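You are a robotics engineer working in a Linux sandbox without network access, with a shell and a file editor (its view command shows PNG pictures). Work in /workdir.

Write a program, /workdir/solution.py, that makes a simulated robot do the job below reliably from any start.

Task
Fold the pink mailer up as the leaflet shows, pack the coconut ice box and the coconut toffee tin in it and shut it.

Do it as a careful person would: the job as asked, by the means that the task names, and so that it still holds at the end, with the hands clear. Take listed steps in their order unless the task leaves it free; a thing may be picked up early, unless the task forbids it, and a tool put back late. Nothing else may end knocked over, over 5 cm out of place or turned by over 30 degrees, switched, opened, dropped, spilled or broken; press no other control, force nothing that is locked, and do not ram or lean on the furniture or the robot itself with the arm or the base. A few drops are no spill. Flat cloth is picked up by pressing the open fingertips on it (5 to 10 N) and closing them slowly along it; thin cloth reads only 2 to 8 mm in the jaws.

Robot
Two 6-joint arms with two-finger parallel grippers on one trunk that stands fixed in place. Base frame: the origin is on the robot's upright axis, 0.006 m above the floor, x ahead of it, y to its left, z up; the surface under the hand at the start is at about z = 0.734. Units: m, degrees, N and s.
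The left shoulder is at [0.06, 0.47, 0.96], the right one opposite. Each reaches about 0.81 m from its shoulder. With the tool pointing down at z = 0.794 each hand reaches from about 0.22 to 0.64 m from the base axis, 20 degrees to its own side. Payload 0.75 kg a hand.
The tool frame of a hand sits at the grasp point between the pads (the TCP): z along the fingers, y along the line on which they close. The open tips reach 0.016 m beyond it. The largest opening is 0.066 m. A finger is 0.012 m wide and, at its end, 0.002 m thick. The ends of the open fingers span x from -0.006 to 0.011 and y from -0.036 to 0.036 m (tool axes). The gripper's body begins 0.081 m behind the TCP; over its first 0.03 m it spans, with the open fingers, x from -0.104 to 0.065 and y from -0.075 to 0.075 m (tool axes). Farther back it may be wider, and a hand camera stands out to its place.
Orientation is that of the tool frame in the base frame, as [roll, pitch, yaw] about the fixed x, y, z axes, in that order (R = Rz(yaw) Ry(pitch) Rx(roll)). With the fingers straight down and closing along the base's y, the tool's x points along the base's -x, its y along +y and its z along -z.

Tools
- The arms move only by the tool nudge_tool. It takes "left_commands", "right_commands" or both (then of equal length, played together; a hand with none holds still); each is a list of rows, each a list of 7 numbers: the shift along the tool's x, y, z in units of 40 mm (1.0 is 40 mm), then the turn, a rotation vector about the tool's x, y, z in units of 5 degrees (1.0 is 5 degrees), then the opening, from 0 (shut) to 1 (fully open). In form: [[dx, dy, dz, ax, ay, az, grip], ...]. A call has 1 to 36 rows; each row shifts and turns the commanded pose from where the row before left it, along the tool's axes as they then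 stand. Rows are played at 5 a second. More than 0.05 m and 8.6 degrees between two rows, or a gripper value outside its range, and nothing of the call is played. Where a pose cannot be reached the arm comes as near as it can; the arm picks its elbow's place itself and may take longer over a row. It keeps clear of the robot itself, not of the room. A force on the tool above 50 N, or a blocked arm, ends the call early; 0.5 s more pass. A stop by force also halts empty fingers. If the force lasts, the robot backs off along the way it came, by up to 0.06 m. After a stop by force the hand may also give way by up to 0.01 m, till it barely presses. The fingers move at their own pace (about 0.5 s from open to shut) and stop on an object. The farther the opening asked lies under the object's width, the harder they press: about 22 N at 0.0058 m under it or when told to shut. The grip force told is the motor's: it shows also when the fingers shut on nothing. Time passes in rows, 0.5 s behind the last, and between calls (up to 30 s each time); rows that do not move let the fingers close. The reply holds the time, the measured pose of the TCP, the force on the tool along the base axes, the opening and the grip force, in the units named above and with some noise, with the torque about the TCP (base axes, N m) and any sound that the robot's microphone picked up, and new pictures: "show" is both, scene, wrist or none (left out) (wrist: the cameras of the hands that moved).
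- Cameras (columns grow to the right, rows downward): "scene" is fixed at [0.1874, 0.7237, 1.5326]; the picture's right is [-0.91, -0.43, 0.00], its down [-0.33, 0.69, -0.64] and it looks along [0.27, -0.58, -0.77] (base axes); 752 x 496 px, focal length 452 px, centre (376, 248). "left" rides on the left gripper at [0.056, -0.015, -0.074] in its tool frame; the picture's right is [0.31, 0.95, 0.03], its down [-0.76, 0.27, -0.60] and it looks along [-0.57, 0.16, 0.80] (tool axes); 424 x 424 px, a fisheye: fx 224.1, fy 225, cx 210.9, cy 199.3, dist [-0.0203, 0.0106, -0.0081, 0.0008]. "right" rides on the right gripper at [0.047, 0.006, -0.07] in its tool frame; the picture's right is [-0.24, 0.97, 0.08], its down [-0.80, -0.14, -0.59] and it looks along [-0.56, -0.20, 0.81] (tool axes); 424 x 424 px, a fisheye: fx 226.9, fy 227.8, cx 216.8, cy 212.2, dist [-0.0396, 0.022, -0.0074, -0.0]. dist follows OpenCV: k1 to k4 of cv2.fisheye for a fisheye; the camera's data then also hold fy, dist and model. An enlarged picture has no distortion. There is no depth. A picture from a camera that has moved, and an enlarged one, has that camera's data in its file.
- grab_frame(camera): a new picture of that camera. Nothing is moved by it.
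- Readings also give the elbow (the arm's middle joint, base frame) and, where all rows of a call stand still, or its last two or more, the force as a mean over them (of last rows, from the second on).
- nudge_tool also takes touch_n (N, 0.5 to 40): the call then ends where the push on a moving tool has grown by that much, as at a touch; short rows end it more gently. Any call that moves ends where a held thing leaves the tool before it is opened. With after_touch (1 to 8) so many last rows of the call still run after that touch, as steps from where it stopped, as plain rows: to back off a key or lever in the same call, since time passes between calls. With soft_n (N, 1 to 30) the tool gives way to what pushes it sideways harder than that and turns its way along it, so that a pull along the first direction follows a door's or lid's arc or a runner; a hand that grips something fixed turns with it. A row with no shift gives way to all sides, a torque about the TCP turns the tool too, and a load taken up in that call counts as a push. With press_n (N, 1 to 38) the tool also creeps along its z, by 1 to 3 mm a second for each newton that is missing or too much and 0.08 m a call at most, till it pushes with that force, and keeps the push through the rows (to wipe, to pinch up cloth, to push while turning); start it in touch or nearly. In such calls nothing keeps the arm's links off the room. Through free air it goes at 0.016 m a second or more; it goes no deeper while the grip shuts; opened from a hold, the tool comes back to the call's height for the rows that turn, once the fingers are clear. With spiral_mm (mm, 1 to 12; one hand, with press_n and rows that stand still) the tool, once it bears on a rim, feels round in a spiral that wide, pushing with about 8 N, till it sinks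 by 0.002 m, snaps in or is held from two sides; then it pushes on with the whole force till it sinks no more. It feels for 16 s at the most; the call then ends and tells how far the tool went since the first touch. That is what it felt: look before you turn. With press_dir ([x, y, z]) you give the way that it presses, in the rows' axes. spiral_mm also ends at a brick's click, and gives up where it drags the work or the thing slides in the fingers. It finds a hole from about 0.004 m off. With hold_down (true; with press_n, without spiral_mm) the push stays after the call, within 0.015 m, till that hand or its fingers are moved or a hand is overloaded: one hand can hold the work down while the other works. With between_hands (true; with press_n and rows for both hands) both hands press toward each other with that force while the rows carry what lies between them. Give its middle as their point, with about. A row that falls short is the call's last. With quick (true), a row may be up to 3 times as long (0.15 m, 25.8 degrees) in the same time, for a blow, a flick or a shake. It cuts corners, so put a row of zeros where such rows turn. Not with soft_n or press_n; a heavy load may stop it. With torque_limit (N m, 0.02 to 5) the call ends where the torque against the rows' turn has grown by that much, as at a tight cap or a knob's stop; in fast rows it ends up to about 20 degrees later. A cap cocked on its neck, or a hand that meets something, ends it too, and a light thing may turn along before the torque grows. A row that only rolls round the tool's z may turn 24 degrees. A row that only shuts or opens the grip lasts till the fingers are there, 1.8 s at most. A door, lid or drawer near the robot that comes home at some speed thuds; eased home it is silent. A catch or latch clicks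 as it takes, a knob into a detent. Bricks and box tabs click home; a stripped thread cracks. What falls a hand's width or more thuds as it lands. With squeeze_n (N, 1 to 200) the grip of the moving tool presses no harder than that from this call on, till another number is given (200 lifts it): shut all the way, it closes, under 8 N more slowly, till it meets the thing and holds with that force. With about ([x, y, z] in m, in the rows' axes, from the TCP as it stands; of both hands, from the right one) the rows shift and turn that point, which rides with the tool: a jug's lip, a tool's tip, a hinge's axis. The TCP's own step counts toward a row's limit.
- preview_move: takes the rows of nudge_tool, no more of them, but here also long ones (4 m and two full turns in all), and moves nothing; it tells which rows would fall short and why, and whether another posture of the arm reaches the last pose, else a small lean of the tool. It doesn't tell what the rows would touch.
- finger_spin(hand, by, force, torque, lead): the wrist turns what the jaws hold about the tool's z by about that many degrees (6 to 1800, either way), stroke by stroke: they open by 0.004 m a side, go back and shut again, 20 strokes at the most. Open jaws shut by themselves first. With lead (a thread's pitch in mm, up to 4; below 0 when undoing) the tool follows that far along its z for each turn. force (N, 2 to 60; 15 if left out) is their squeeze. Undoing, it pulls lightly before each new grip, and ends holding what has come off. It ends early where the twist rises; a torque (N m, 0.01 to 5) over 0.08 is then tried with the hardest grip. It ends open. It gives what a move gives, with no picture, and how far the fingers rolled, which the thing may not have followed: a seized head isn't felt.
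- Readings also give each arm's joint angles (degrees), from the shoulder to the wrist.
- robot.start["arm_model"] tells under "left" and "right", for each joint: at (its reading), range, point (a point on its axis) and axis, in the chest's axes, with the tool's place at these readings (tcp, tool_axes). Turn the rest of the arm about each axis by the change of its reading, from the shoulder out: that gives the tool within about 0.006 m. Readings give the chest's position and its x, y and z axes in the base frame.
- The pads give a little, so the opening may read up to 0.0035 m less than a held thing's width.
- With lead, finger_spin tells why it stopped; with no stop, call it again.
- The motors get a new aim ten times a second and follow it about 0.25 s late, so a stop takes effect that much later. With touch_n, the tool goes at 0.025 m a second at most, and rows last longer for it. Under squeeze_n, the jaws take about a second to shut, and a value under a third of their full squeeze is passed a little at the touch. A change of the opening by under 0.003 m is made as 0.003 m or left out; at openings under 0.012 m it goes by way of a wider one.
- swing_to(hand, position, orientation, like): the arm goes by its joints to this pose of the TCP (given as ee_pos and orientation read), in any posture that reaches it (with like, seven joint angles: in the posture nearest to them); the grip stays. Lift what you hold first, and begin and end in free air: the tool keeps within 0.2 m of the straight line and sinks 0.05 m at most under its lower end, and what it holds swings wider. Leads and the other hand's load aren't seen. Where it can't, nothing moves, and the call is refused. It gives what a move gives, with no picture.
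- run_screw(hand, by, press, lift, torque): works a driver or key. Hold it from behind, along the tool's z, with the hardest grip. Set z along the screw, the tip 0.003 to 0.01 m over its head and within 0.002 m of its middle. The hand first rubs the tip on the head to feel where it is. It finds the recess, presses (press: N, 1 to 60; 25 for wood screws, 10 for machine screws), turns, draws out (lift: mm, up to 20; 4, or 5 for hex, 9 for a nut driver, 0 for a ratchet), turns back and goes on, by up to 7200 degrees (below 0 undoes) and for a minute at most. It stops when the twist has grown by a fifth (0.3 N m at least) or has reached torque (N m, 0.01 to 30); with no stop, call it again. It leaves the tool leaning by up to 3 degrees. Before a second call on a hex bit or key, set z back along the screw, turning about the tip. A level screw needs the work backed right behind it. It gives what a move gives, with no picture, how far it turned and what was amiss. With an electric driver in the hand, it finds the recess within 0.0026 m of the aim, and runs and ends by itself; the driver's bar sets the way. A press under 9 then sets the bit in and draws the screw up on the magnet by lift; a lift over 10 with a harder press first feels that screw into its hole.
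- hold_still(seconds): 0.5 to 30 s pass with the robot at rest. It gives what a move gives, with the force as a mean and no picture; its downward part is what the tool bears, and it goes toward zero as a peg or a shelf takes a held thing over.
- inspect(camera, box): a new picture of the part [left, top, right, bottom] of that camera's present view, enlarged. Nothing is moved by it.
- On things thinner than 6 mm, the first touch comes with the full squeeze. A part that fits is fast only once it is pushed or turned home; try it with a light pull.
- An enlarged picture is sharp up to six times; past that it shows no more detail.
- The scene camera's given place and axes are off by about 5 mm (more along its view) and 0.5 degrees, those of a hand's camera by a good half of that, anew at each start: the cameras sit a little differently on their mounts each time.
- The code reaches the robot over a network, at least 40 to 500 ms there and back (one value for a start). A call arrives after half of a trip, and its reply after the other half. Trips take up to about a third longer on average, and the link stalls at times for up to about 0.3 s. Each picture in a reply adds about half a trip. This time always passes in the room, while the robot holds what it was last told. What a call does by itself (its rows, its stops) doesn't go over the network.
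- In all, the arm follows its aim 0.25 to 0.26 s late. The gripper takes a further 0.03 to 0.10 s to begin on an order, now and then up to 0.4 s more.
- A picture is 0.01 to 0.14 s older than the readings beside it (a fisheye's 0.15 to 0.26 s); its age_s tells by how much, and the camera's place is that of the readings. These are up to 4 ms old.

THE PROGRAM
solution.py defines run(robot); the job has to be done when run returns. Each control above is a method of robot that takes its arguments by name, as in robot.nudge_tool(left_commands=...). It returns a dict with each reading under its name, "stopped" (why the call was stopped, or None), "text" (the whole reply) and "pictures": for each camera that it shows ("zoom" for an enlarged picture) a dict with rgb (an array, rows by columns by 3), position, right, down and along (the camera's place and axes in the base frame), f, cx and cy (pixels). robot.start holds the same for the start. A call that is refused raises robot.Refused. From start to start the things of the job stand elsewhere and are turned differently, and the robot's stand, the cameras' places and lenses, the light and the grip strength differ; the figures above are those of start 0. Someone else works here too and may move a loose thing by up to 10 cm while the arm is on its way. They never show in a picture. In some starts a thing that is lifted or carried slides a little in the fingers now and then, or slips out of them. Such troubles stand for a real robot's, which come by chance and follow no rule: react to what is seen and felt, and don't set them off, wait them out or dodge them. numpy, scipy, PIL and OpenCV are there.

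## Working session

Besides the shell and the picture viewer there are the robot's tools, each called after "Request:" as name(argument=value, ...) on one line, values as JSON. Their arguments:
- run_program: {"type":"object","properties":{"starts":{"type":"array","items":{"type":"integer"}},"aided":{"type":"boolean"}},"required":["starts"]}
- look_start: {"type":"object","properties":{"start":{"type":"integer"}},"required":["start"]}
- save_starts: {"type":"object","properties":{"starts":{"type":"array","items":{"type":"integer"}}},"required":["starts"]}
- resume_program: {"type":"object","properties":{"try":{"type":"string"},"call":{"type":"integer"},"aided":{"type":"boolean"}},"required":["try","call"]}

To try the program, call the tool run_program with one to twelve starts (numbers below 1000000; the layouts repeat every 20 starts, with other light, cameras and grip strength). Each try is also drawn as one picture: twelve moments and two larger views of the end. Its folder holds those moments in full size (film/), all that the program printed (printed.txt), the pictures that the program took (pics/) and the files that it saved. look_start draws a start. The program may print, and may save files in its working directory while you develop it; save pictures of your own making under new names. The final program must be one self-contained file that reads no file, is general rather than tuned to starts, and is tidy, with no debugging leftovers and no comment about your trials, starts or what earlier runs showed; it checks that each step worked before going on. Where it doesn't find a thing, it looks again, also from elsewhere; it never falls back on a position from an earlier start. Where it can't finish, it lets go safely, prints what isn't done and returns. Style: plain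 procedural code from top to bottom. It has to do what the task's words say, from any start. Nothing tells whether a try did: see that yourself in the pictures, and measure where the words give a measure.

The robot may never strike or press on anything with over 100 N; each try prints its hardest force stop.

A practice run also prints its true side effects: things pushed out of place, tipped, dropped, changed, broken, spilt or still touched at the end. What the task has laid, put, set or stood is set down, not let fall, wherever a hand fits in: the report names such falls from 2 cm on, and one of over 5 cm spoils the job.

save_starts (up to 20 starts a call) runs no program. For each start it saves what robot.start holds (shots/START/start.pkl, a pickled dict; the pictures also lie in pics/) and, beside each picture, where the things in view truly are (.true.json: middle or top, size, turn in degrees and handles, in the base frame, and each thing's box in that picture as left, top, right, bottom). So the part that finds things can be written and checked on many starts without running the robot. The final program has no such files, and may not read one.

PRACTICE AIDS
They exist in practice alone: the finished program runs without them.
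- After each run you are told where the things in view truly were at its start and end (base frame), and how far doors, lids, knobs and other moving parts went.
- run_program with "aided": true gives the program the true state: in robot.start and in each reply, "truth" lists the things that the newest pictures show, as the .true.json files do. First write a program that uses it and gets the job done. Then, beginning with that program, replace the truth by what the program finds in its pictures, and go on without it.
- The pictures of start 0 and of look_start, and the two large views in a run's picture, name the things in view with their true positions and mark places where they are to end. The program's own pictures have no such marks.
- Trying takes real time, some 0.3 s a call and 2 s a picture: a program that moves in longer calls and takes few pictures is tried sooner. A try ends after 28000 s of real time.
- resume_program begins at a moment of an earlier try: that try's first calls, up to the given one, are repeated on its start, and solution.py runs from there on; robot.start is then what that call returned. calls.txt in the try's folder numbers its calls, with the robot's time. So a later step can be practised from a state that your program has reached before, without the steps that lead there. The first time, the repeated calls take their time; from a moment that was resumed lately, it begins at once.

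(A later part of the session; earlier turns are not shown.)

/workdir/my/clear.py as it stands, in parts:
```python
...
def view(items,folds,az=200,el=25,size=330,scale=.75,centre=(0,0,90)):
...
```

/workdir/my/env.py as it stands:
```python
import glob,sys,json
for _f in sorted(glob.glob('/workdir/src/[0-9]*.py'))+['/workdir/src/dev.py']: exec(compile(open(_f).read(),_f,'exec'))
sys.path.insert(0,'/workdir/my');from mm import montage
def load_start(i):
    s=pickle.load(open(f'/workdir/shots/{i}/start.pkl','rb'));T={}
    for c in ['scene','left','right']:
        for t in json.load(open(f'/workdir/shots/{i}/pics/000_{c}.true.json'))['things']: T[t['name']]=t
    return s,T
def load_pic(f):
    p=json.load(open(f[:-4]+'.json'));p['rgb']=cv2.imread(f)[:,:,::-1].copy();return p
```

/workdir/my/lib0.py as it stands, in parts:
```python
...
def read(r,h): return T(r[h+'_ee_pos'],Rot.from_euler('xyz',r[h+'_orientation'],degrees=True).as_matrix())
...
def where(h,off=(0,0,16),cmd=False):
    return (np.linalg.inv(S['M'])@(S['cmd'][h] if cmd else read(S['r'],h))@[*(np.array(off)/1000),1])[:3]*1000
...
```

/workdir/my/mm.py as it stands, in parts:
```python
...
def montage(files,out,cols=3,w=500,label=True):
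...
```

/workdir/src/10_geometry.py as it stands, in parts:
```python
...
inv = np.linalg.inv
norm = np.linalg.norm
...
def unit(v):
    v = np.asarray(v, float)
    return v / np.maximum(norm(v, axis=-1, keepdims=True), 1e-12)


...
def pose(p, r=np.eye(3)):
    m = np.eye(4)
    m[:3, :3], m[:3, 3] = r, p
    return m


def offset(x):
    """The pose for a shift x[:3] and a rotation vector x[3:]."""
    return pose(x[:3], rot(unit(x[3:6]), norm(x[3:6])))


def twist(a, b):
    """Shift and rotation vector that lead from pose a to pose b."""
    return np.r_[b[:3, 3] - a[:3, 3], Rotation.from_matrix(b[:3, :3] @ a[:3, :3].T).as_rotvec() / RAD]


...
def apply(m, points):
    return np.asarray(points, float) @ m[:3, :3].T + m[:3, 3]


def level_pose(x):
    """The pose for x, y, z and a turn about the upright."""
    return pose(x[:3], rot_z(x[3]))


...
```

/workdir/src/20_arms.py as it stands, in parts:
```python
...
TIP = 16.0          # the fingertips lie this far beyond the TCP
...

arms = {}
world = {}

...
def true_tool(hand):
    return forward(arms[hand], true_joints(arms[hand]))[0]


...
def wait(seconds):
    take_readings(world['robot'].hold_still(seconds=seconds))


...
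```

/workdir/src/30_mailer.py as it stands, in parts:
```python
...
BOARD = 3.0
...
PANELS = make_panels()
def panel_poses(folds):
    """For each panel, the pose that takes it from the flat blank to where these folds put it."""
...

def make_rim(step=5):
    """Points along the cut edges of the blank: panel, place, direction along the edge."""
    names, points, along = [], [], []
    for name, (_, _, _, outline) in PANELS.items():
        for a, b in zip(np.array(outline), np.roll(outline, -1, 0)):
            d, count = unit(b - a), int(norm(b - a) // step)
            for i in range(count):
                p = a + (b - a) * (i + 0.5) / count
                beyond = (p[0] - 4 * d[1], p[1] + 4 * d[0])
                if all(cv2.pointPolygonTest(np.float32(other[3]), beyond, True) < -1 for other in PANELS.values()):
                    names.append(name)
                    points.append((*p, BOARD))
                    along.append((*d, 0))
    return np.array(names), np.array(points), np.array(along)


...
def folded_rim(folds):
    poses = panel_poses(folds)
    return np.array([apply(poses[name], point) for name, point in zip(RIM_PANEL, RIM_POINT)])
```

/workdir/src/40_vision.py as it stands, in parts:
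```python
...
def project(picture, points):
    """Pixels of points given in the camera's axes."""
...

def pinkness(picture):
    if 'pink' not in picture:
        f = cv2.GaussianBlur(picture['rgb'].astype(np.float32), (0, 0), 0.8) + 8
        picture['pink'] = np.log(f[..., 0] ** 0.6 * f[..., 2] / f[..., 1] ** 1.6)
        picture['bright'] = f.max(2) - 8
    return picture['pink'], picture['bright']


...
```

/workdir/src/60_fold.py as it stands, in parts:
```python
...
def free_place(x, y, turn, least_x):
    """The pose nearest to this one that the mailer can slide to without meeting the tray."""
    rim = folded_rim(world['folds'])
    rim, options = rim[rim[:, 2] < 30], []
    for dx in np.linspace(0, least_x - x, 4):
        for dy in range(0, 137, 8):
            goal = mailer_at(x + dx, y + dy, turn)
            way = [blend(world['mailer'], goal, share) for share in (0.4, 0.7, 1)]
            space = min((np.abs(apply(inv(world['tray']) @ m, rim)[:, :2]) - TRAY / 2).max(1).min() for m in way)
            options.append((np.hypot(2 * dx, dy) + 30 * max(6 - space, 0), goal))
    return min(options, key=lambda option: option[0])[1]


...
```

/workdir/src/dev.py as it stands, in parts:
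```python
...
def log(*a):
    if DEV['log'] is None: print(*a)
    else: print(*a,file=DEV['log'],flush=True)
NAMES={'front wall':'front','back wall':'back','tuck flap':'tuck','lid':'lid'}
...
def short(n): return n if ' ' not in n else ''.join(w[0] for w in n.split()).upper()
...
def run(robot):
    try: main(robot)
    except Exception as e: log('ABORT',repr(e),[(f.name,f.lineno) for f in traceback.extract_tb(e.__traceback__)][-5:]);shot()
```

View /workdir/my/a.png

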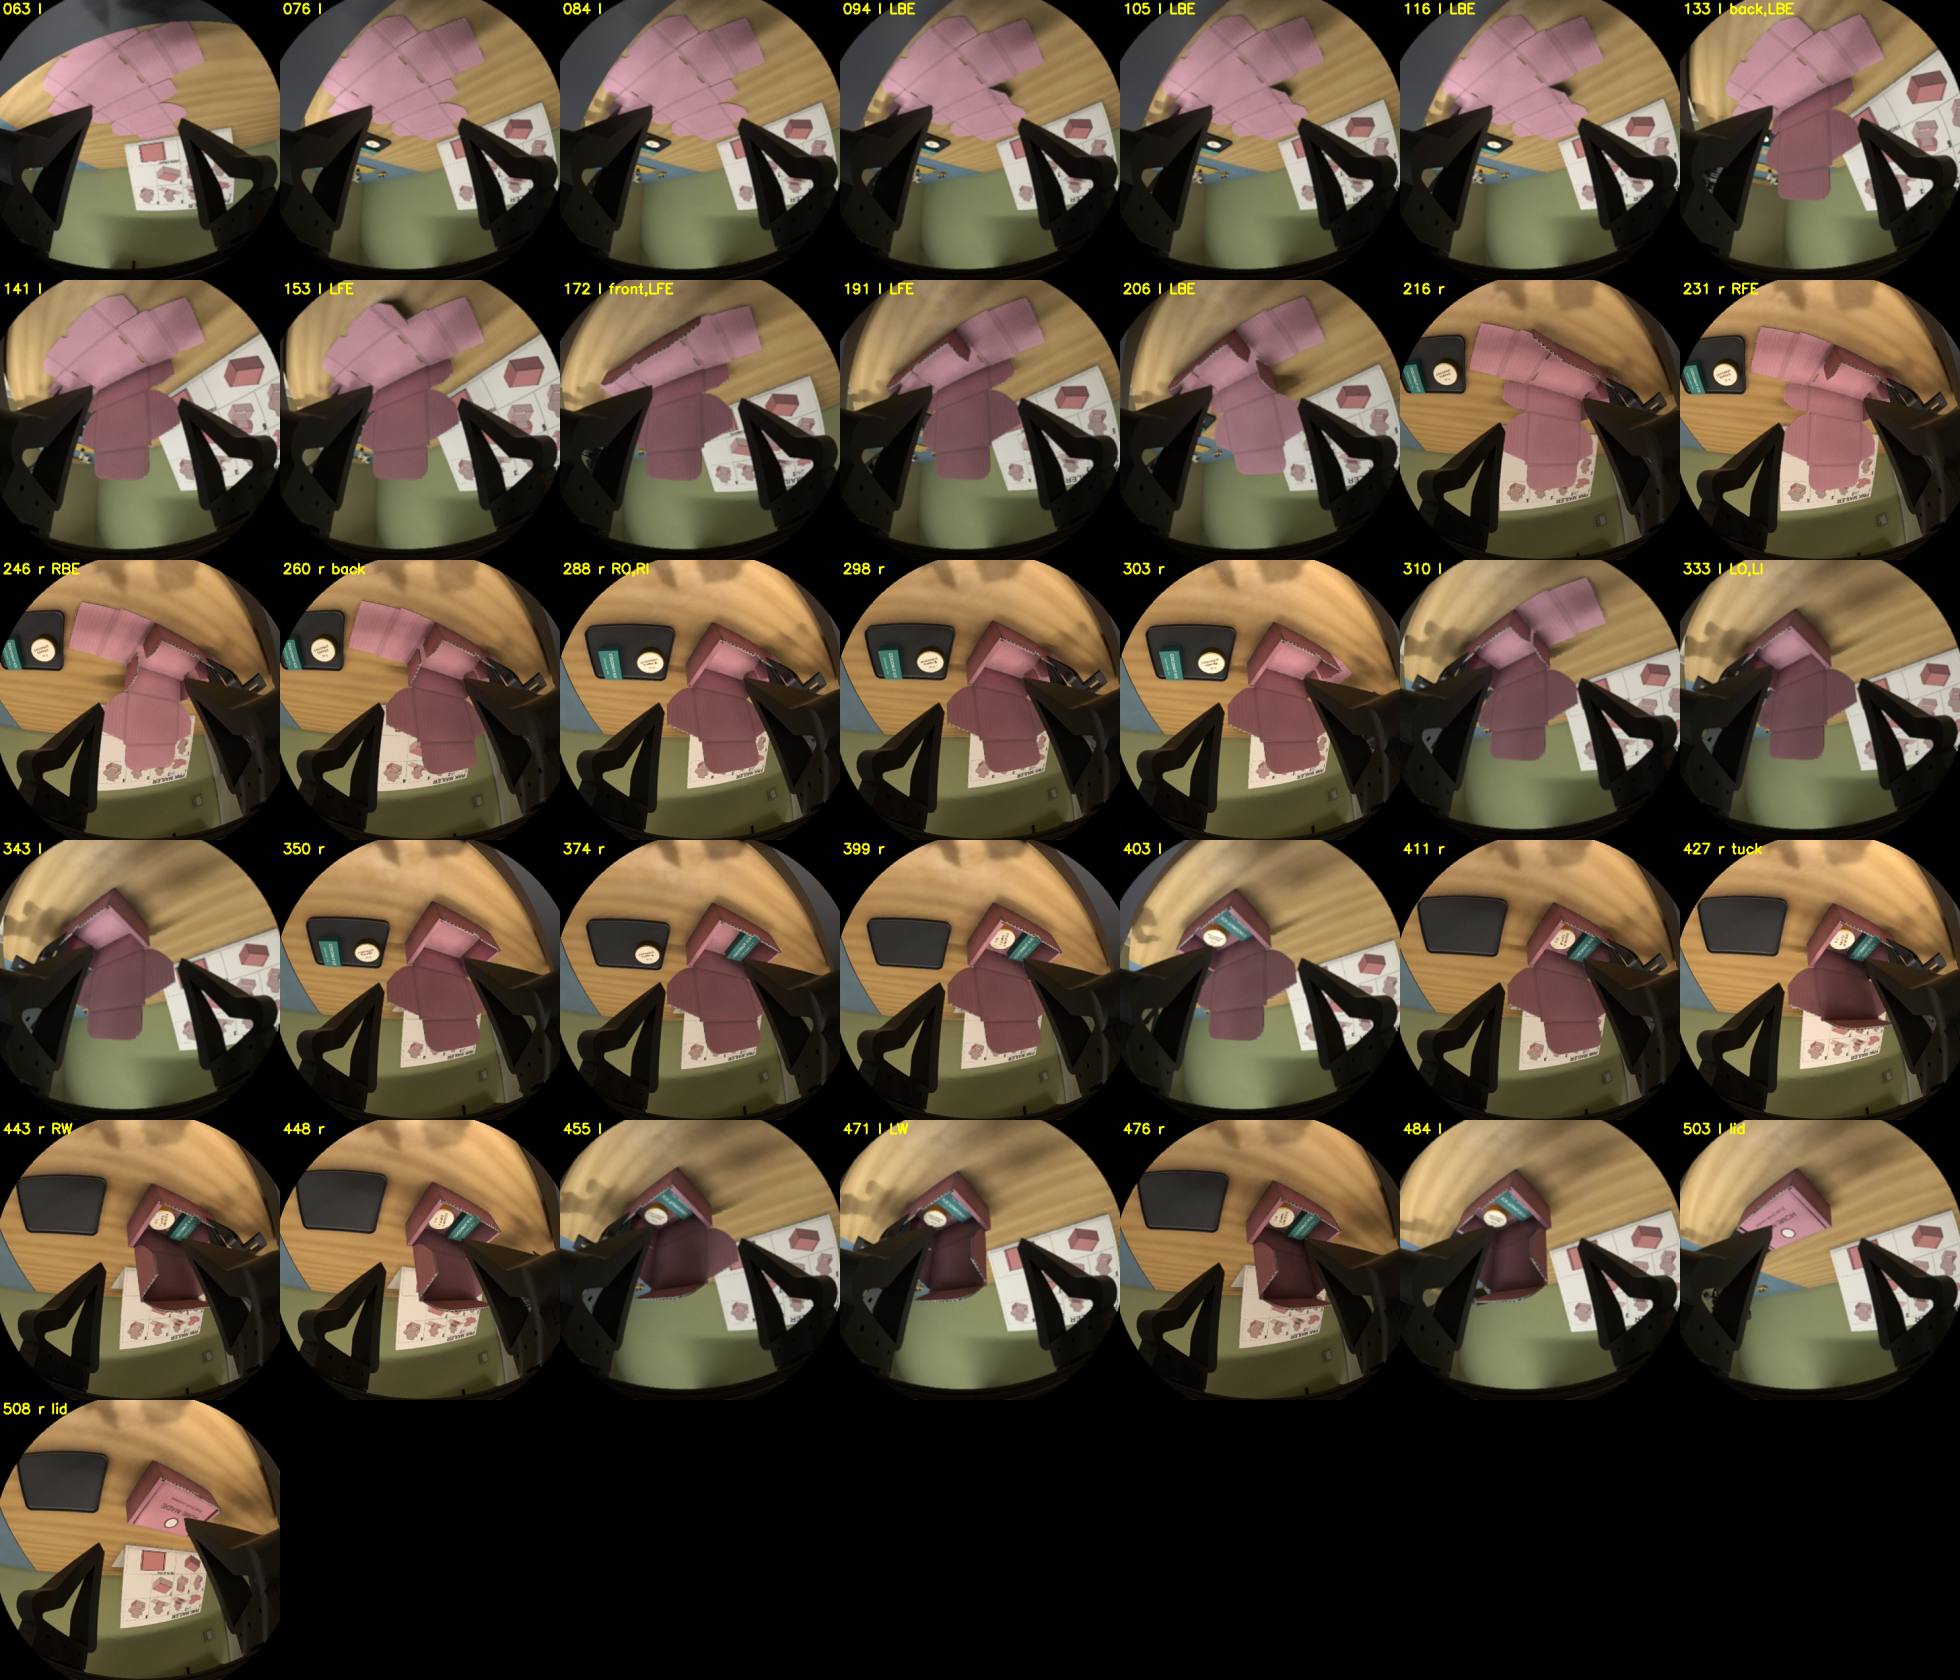

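```bash
cd /workdir && for d in runs/*/hp; do echo -n "$d $(ls $d | wc -l); "; done; cat > my/t.py <<'EOF'
exec(open('/workdir/my/env.py').read())
ims=[];ims2=[]
for r,k in (('042_start23',-7),('042_start23',-3),('042_start26',-14),('042_start26',-12),('039_start9',-4),('041_start22',-3)):
    L=[d for d in (pickle.load(open(f,'rb')) for f in sorted(glob.glob(f'runs/{r}/hp/*.pkl'))) if 'look' in d['who']]
    p=L[k]['pic'];ims.append(p['rgb'][30:330,60:360,::-1].copy());pk,b=pinkness(p)
    ims2.append(cv2.applyColorMap(np.uint8(np.clip((pk+.5)*220,0,255)),cv2.COLORMAP_TURBO)[30:330,60:360])
montage(ims+ims2,'my/a.png',6,320)
EOF
python3 my/t.py
```

```text
runs/033_start1/hp 29; runs/033_start11/hp 29; runs/033_start4/hp 55; runs/033_start8/hp 53; runs/034_start1/hp 53; runs/034_start11/hp 32; runs/034_start2/hp 56; runs/034_start9/hp 55; runs/035_start9/hp 25; runs/036_start9/hp 6; runs/038_start9/hp 6; runs/039_start9/hp 18; runs/040_start21/hp 32; runs/040_start22/hp 56; runs/040_start26/hp 26; runs/040_start34/hp 24; runs/041_start22/hp 24; runs/042_start23/hp 58; runs/042_start26/hp 56; runs/042_start34/hp 31; 
```

View /workdir/my/a.png

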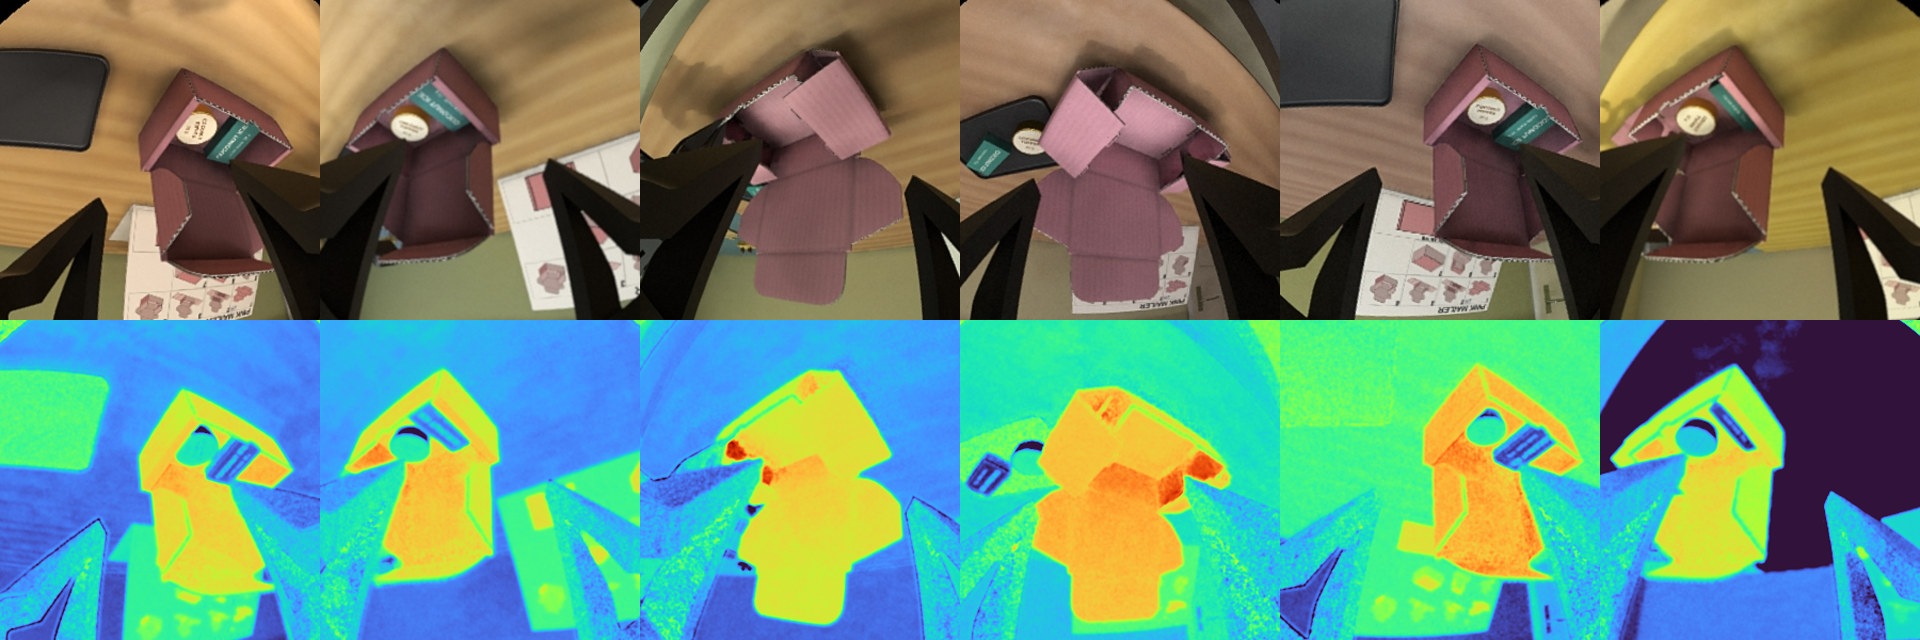

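```bash
cd /workdir && cat >> my/env.py <<'EOF'
def hp(pattern='*',who=None):
    for f in sorted(glob.glob(f'/workdir/runs/{pattern}/hp/*.pkl')):
        d=pickle.load(open(f,'rb'));d['name']=f.split('/')[-3].replace('start','')+'/'+f[-7:-4]
        if who is None or who in d['who']: yield d
EOF
cat > my/t.py <<'EOF'
exec(open('/workdir/my/env.py').read())
ims=[]
for r in ('033_start1','033_start11','034_start2','042_start26','042_start34'):
    L=list(hp(r,'calibration_view'))
    for d in (L[0],L[9]): ims.append(d['pic']['rgb'][:,:,::-1].copy())
for r in ('042_start23','042_start26'):
    for d in hp(r):
        if 'pack' in d['who']: ims.append(d['pic']['rgb'][:,:,::-1].copy())
montage(ims[:18],'my/a.png',6,320)
EOF
python3 my/t.py
```

```text
(no output)
```

View /workdir/my/a.png

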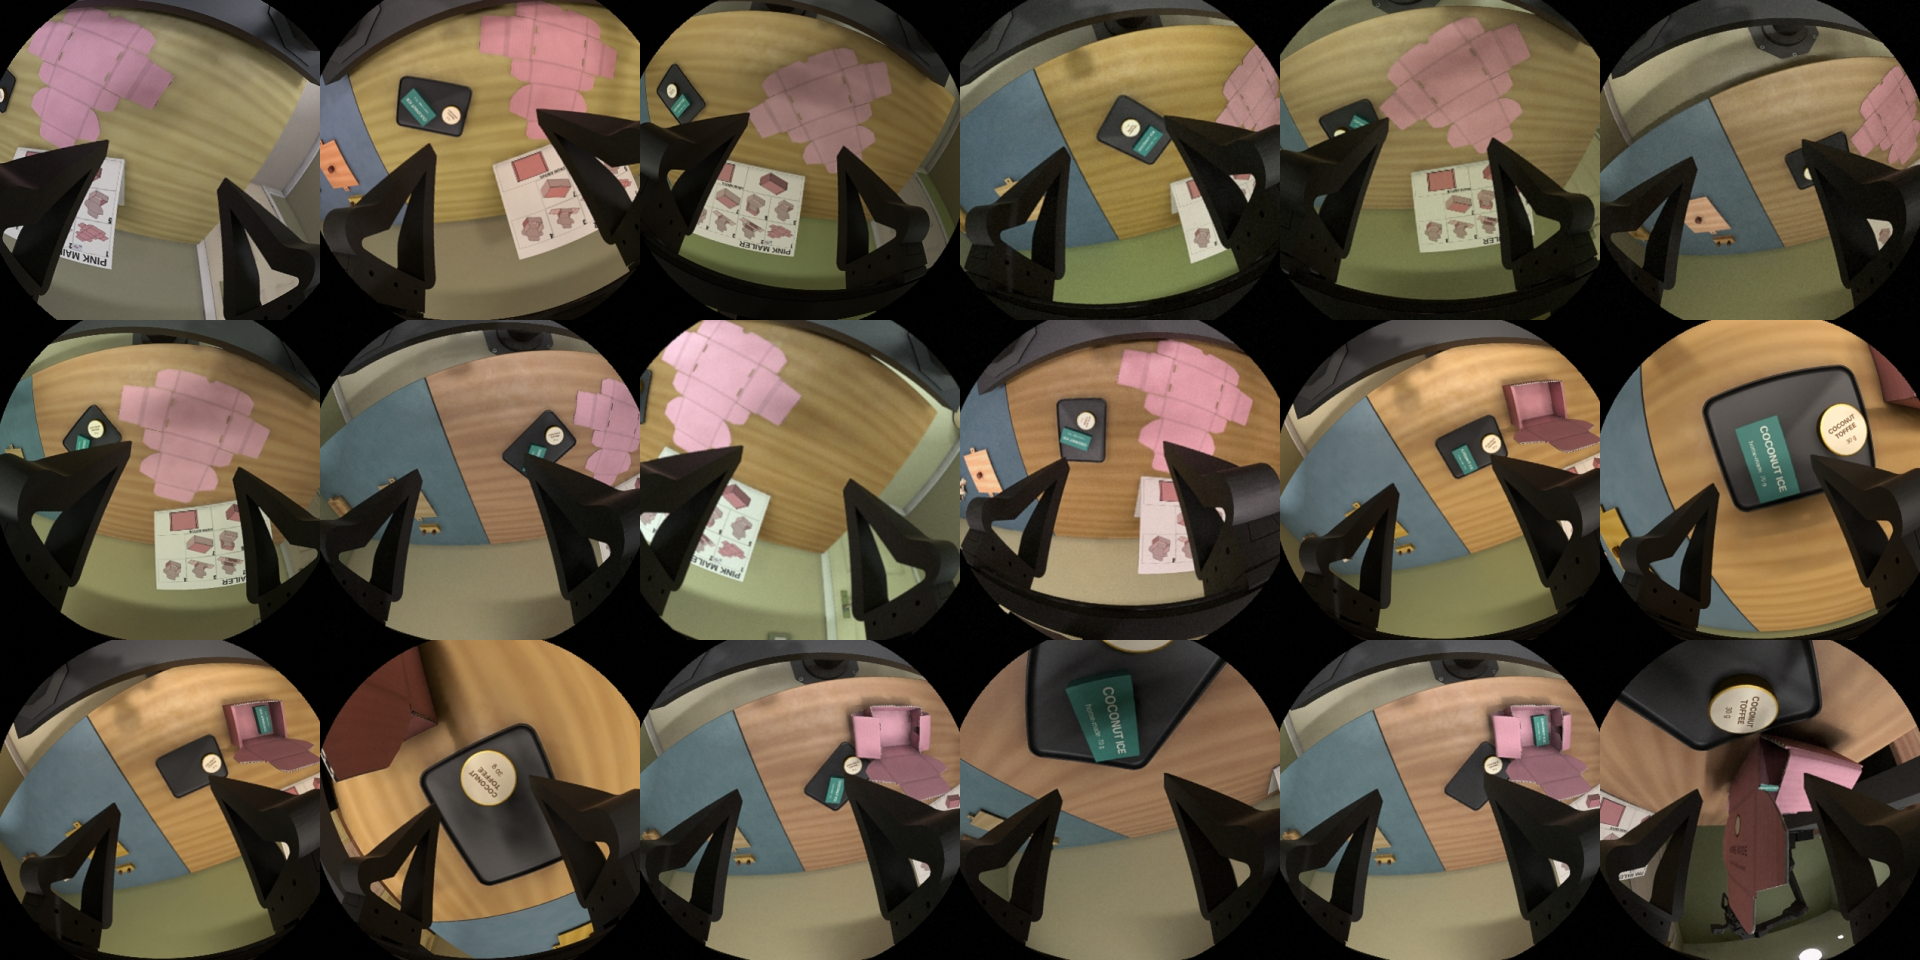

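```bash
cd /workdir && cp -r src old/src_aided_042 && python3 - <<'EOF'
s=open('src/30_mailer.py').read()
a=s.index("def make_rim")
s=s[:a]+'''def in_pieces(corners, step):
    """A closed outline as short pieces: (pieces, two ends, xyz)."""
    ends = np.vstack([np.linspace(a, b, int(norm(b - a) / step) + 1, endpoint=False)
                      for a, b in zip(np.array(corners), np.roll(corners, -1, 0))])
    ends = np.c_[ends, np.zeros(len(ends))]
    return np.stack([ends, np.roll(ends, -1, 0)], 1)


RIMS = [in_pieces(panel[3], 6) for panel in PANELS.values()]
RIM, RIM_PANEL = np.vstack(RIMS), np.repeat(np.arange(len(RIMS)), [len(rim) for rim in RIMS])


def folded(folds, pieces=RIM, panels=RIM_PANEL):
    """Where these folds put pieces of the flat blank."""
    poses = np.array(list(panel_poses(folds).values()))[panels]
    return pieces @ poses[:, :3, :3].transpose(0, 2, 1) + poses[:, None, :3, 3]


'''
open('src/30_mailer.py','w').write(s)
for f in ('60_fold','65_pack'):
    s=open(f'src/{f}.py').read().replace("folded_rim(world['folds'])","folded(world['folds'])[:, 0]");open(f'src/{f}.py','w').write(s)
s=open('src/40_vision.py').read()
a=s.index("def pinkness")
s=s[:a]+'''def seen(picture, points):
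    return project(picture, apply(inv(picture['pose']), points))


def sample(image, pixels):
    return cv2.remap(image, np.float32(pixels[..., 0]), np.float32(pixels[..., 1]), cv2.INTER_LINEAR)


def develop(picture, camera, gap, pink_level=None):
    """Add maps of the things' colours and their votes: +1 for that colour, -1 for another, 0 where unseen."""
    smooth = cv2.GaussianBlur(picture['rgb'].astype(np.float32), (0, 0), 0.8)
    red, green, blue = np.log(smooth + 8).transpose(2, 0, 1)
    clear = np.zeros(red.shape, np.uint8)
    cv2.fillConvexPoly(clear, cv2.convexHull(cv2.findNonZero(np.uint8(cv2.blur(smooth.max(2), (5, 5)) > 14))), 1)
    for s in (1, -1):
        finger = np.array([(3 + k * half, s * (gap / 2 + out), TIP - back) for back, half, thick in FINGER
                           for k in (1, -1) for out in (0, thick)])
        finger = np.vstack([np.linspace(corner, finger, 4).reshape(-1, 3) for corner in finger])
        cv2.fillConvexPoly(clear, cv2.convexHull(np.int32(project(picture, apply(inv(camera), finger)))), 0)
    clear = np.float32(cv2.erode(clear, np.ones((7, 7))))
    light = smooth.max(2) / np.percentile(smooth.max(2), 75)
    pink = 0.6 * red + blue - 1.6 * green
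    level = np.percentile(pink[light * clear > 0.4], 97) if pink_level is None else pink_level
    maps = dict(pink=pink - level + 0.14, teal=(green - red - np.abs(blue - green) - 0.35) / 2.5,
                pale=(np.minimum(green, blue) - np.percentile(green, 75) + 0.2) / 5, dark=-np.log(light + 0.55) / 3)
    votes = {name: np.float32(np.clip(image / 0.06, -1, 1) * clear) for name, image in maps.items()}
    open_view = np.float32(clear * ((light > 0.33) | (cv2.blur(votes['pink'], (5, 5)) > 0)))
    votes['pink'] *= open_view
    picture.update(maps={name: np.float32(image) for name, image in maps.items()}, votes=votes, pink_level=level,
                   usable=dict(pink=open_view, teal=clear, pale=clear, dark=clear))


def hand_picture(hand):
    """A picture from a hand's camera, with that camera's true pose."""
    arm = arms[hand]
    wait(0.5)
    picture = world['robot'].grab_frame(camera=hand)['pictures'][hand]
    camera = arm['camera'] @ offset(arm['mount'])
    picture['pose'] = true_tool(hand) @ camera
    develop(picture, camera, arm['width'], arm.get('pink_level'))
    return picture


def search(picture, colour, frame, pieces, reach, turns, step):
    """The level pose round `frame` at which an outline parts this colour best from the rest."""
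    pieces = pieces[::len(pieces) // 90 + 1]
    points, eye = pieces.mean(1), apply(inv(frame), picture['pose'][:3, 3])
    outward = 0.8 * step * unit(np.cross(pieces[:, 1] - pieces[:, 0], points - eye) * (1, 1, 0))
    probes, signs = np.vstack([points - outward, points + outward]), np.repeat((1, -1), len(points))
    steps = step * np.arange(-(reach // step), reach // step + 1)
    shifts, options = np.stack(np.meshgrid(steps, steps, 0), -1).reshape(-1, 3), []
    for turn in turns:
        turned = frame @ level_pose((0, 0, 0, turn))
        votes = sample(picture['votes'][colour], seen(picture, apply(turned, probes) + shifts[:, None]))
        score = (votes * signs).mean(1) - 0.03 * norm(shifts, axis=1) / reach - 1e-4 * abs(turn)
        options.append((score.max(), pose(shifts[score.argmax()]) @ turned))
    return max(options, key=lambda option: option[0])[1]


def on_screen(picture, pieces):
    """The middles of an outline's pieces in the picture, and their outward normals."""
    ends = seen(picture, pieces)
    return ends.mean(1), unit(ends[:, 1] - ends[:, 0])[:, ::-1] * (1, -1)


def colour_edges(picture, colour, pixels, normals, reach):
    """Along each normal, where the colour ends: the distances, and which of them were found."""
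    steps = np.arange(-reach - 3, reach + 3.01, 0.5)
    lines = pixels[:, None] + steps[None, :, None] * normals[:, None]
    kernel = np.r_[-6:7] * np.exp(-np.r_[-6:7] ** 2 / 12)
    values = sample(picture['maps'][colour], lines)
    drop = -cv2.filter2D(values, -1, kernel[None] / kernel[7:].sum())[:, 6:-6]
    fair = (sample(picture['usable'][colour], lines[:, 12:]) > 0.9) & (values[:, :-12] > -0.04)
    i, best = np.arange(len(pixels)), np.argmax(drop * fair, 1)
    k = np.clip(best, 1, drop.shape[1] - 2)
    before, peak, after = drop[i, k - 1], drop[i, k], drop[i, k + 1]
    found = (peak > 0.07) & fair[i, k] & (k == best) & (peak >= before) & (peak >= after)
    return steps[6:-6][k] + 0.25 * (before - after) / np.minimum(before + after - 2 * peak, -1e-6), found


def fit_outline(picture, colour, outline, spread, reaches):
    """Vary a shape within `spread` until its outline lies on the colour's edges.

    outline(x) picks the pieces that show at x and gives a function for their places. The result is x,
    the fit's normal matrix, the number of pieces that lie on an edge and their share of those in view.
    """
    x, free = np.zeros(len(spread)), np.eye(len(spread))[np.flatnonzero(spread)]
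    for reach in reaches:
        pieces = outline(x)
        pixels, normals = on_screen(picture, pieces(x))
        if len(pixels) < 15:
            return x, None, 0, 0
        distance, found = colour_edges(picture, colour, pixels, normals, reach)
        edges = pixels + distance[:, None] * normals

        def misfit(y):
            across = ((on_screen(picture, pieces(y @ free))[0] - edges) * normals).sum(1)
            return np.r_[across[found], y / (free @ spread)]

        fit = least_squares(misfit, free @ x, loss='cauchy', f_scale=max(reach / 6, 0.6), max_nfev=12, ftol=1e-3)
        x = fit.x @ free
    count = (np.abs(fit.fun[:found.sum()]) < 1.2).sum()
    in_view = sample(picture['usable'][colour], (pixels + 3 * normals)[None]) > 0.9
    return x, fit.jac.T @ fit.jac, count, count / max(in_view.sum(), 1)


def silhouette(picture, mailer, folds, zoom):
    """The mailer's mask in a picture, and the rims of the faces that it shows, clockwise as seen."""
    eye = apply(inv(mailer), picture['pose'][:3, 3])
    inside = np.array([(eye - m[:3, 3]) @ m[:3, 2] > BOARD / 2 for m in panel_poses(folds).values()])
    rims = np.where(inside[RIM_PANEL, None, None], RIM + (0, 0, BOARD), RIM[:, ::-1])
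    corners = np.int32(16 * zoom * seen(picture, apply(mailer, folded(folds, rims)[:, 0])))
    mask = np.zeros(zoom * np.array(picture['rgb'].shape[:2]), np.uint8)
    for panel in range(len(PANELS)):
        cv2.fillPoly(mask, [corners[RIM_PANEL == panel]], 1, shift=4)
    return mask, rims


def mailer_outline(picture, mailer, folds):
    """The pieces of the blank that make the mailer's outline in a picture, and their panels."""
    mask, rims = silhouette(picture, mailer, folds, 3)
    pixels, normals = on_screen(picture, apply(mailer, folded(folds, rims)))
    across = sample(mask, 3 * (pixels[:, None] + np.array([[-2.5], [0.7], [2], [4]]) * normals[:, None]))
    outer = (across == (1, 0, 0, 0)).all(1)
    return rims[outer], RIM_PANEL[outer]


def search_mailer(picture, mailer, folds, reach, turns):
    pieces = folded(folds, *mailer_outline(picture, mailer, folds))
    pieces = pieces[pieces[:, 0, 2] < 70]
    return search(picture, 'pink', mailer, pieces, reach, turns, 7) if len(pieces) > 15 else mailer


def search_fold(picture, mailer, folds, panel):
    """The angle of a panel that explains the picture best; the expected one where that does not tell."""
    def score(angle):
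        mask = silhouette(picture, mailer, {**folds, panel: angle}, 1)[0]
        return (picture['votes']['pink'] * mask).sum() - 1.5 * abs(angle - folds.get(panel, 0))

    return max([folds.get(panel, 0), *range(0, 131, 5 if panel in ('back', 'lid') else 10)], key=score)


def fit_mailer(picture, mailer, folds, spread, slack, reaches):
    """Fit the mailer's pose within `spread` and its folds within `slack`; then as fit_outline."""
    def state(x):
        changes = dict(zip(slack, x[6:]))
        return mailer @ offset(x), {name: folds.get(name, 0) + changes.get(name, 0) for name in PANELS}

    def outline(x):
        pieces = mailer_outline(picture, *state(x))
        return lambda y: apply(state(y)[0], folded(state(y)[1], *pieces))

    x, *quality = fit_outline(picture, 'pink', outline, np.r_[spread, list(slack.values())], reaches)
    return (*state(x), *quality)


def track_mailer(picture, mailer, folds, loose, reach):
    """The mailer's pose and folds in a picture, and whether the picture bears them out."""
    mailer, folds = search_mailer(picture, mailer, folds, reach, range(-20, 21, 5)), dict(folds)
    for panel in 2 * ['back', *loose] if loose else ['back']:
        folds[panel] = search_fold(picture, mailer, folds, panel)
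    slack = {name: 15 if name in loose or 'ear' in name else 5 if folds.get(name) else 1.5 for name in list(PANELS)[1:]}
    mailer, folds, _, count, share = fit_mailer(picture, mailer, folds, (50, 50, 0, 0, 0, 30), slack, (12, 8, 5, 3))
    return mailer, folds, count, share


'''
open('src/40_vision.py','w').write(s)
s=open('src/20_arms.py').read()
s=s.replace("\narms = {}","FINGER = ((0, 4, 3), (45, 20, 24), (66, 22, 42), (85, 22, 46))  # behind its tip: half its width, its thickness\n\narms = {}",1)
open('src/20_arms.py','w').write(s)
EOF
cat > my/v.py <<'EOF'
exec(open('/workdir/my/env.py').read())
def dev(d,level=None):
    p=d['pic'];h=d['hand'];develop(p,inv(d['tool'][h])@p['pose'],d['width'][h],level);return p
def levels(run):
    import re
    st=run.split('start')[1];L={'left':[],'right':[]}
    for d in hp('*start'+st,'calibration_view'): L[d['hand']].append(dev(d)['pink_level'])
    return {h:np.median(v) for h,v in L.items()}
def overlay(p,m,f,txt='',zoom=2):
    im=cv2.resize(p['rgb'][:,:,::-1],None,fx=zoom,fy=zoom,interpolation=cv2.INTER_CUBIC)
    for c in cv2.findContours(np.uint8(p['usable']['teal']),0,1)[0]: cv2.polylines(im,[c*zoom],True,(255,120,0),1)
    if m is not None:
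        px,n=on_screen(p,apply(m,folded(f,*mailer_outline(p,m,f))));ds,fo=colour_edges(p,'pink',px,n,3)
        for q,dd,ff in zip(px,ds,fo): cv2.circle(im,tuple(np.int32((q+.5)*zoom*16-8).tolist()),20,(0,255,0) if ff and abs(dd)<1.2 else (0,255,255) if ff else (0,0,255),-1,16,4)
    cv2.putText(im,txt,(4,14*zoom),0,.5*zoom,(0,255,255),zoom);return im
EOF
cat > my/t.py <<'EOF'
exec(open('/workdir/my/v.py').read())
ims=[];run=sys.argv[1];LV=levels(run);print(LV)
for d in hp(run,'look'):
    p=dev(d,LV[d['hand']]);w=d['world'];t=time.time()
    m,f,c,s=track_mailer(p,w['mailer'],w['folds'],d['panels'],110);e=twist(w['M0']@d['M'],m)
    bad=' '.join(f"{short(k)}={f[k]:.0f}/{d['tr'][k]:.0f}" for k in d['tr'] if abs(f[k]-d['tr'][k])>6 and k in [NAMES.get(x) for x in d['fresh']] or k in d['panels'])
    print(d['name'][-3:],d['hand'][0],e[[0,1,5]],c,round(s,2),bad,f'{time.time()-t:.1f}s')
    if d['name'][-3:] in sys.argv[2:]: ims.append(overlay(p,m,f,d['name']))
if ims: montage(ims,'my/a.png',3,640)
EOF
python3 my/t.py 042_start23 094 206 260 350 476 503
```

```text
{'left': np.float32(0.22680283), 'right': np.float32(0.2198839)}
063 l [-0.   0.4 -0. ] 200 0.88  0.3s
076 l [1.2 0.3 0.4] 232 0.98  0.3s
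084 l [0.6 0.4 0.3] 229 0.97  0.3s
094 l [1.3 0.7 0.6] 231 0.97 LBE=42/0 0.3s
105 l [1.1 0.6 0.6] 224 0.97 LBE=45/0 0.3s
116 l [1.  0.6 0.7] 226 0.98 LBE=46/0 0.3s
133 l [1.2 0.8 0.1] 219 0.96 LBE=-2/-4 back=86/0 0.4s
141 l [ 0.8  1.  -0.1] 221 0.97 RBE=-1/-11 0.3s
153 l [1.1 1.1 0. ] 212 0.96 LFE=42/45 RBE=3/-11 0.3s
172 l [ 1.   1.1 -0.1] 222 0.9 LW=-8/0 LFE=0/-6 front=70/0 RBE=-0/-11 RFE=4/-11 0.4s
191 l [ 1.9 -0.1  1.1] 215 0.91 LW=-11/0 LFE=95/94 RBE=-3/-11 RO=-27/-0 0.4s
206 l [1.5 0.  1.1] 237 0.92 LBE=96/92 RO=-28/-0 0.4s
216 r [1.5 1.5 0.8] 200 0.91 LBE=103/92 LO=-13/0 0.3s
231 r [ 1.5  2.1 -0.5] 202 0.94 LBE=101/92 LO=-11/0 RFE=95/96 0.3s
246 r [ 1.   1.7 -0.4] 206 0.9 LBE=101/92 LO=-14/0 RBE=95/89 0.3s
260 r [2.2 2.8 0. ] 196 0.95 LO=-17/0 back=87/86 RBE=98/89 0.3s
288 r [2.2 3.2 0.1] 143 0.89 LO=-17/1 lid=10/1 back=81/88 RO=90/90 RI=100/99 0.4s
298 r [2.1 3.5 0.6] 138 0.9 LO=-15/1 lid=-11/1 back=94/88 RT=80/88 RI=100/91 0.3s
303 r [2.3 3.4 0.5] 149 0.92 RT=80/88 RI=100/91 0.3s
310 l [2.8 0.9 0.7] 181 0.88 LBE=173/92 LW=-18/0 front=79/89 RT=80/88 RI=100/91 0.3s
333 l [ 2.9 -1.2 -0.2] 140 0.93 LI=100/95 LO=91/90 front=82/90 RO=97/90 RT=80/88 RI=100/91 0.4s
343 l [ 3.1 -0.3 -0.2] 137 0.94 LI=100/90 LT=80/89 RT=80/88 RI=100/91 0.2s
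350 r [2.5 3.  0.2] 148 0.98 LT=80/89 RT=80/88 RI=100/91 0.2s
374 r [2.7 3.1 0.2] 137 0.97 LT=80/89 RT=80/88 RI=100/91 0.3s
399 r [2.6 3.3 0.3] 141 0.99 LT=80/89 RT=80/88 RI=100/91 0.2s
403 l [ 3.1 -1.3  0.1] 148 0.97 LI=100/90 LT=80/89 RT=80/88 RI=100/91 0.2s
411 r [2.7 3.4 0.4] 124 0.93 LI=100/90 LT=80/89 RT=80/88 RI=100/92 0.3s
427 r [2.  2.6 0.9] 115 0.93 LI=100/90 LT=80/89 tuck=60/113 RT=80/88 RI=100/92 0.3s
443 r [1.4 2.6 0.4] 106 0.94 LI=100/90 LT=80/89 RW=91/158 RT=80/88 RI=100/92 0.3s
448 r [1.6 2.7 0.1] 122 0.96 LI=100/90 LT=80/89 RT=80/88 0.2s
455 l [ 3.4 -0.8 -0. ] 117 0.89 LI=100/90 LT=80/89 front=84/90 RW=103/93 RT=80/88 RI=100/92 0.2s
471 l [ 2.6 -0.5 -0.1] 127 0.88 LI=100/90 LW=176/158 LT=80/89 RT=80/88 RI=100/92 0.3s
476 r [2.2 3.8 0.1] 125 0.98 LI=100/90 LW=90/83 LT=80/89 RT=80/88 RI=100/92 0.2s
484 l [ 3.1 -0.4  0.1] 120 0.91 LW=90/83 LT=80/89 RT=80/88 RI=100/92 0.2s
503 l [ 2.8 -0.6 -0.1] 104 0.98 LI=100/90 LT=80/89 lid=90/91 RT=80/88 RI=100/92 0.3s
508 r [2.2 3.8 0.2] 104 0.95 LI=100/90 LT=80/89 lid=95/91 RT=80/88 RI=100/92 0.3s
```

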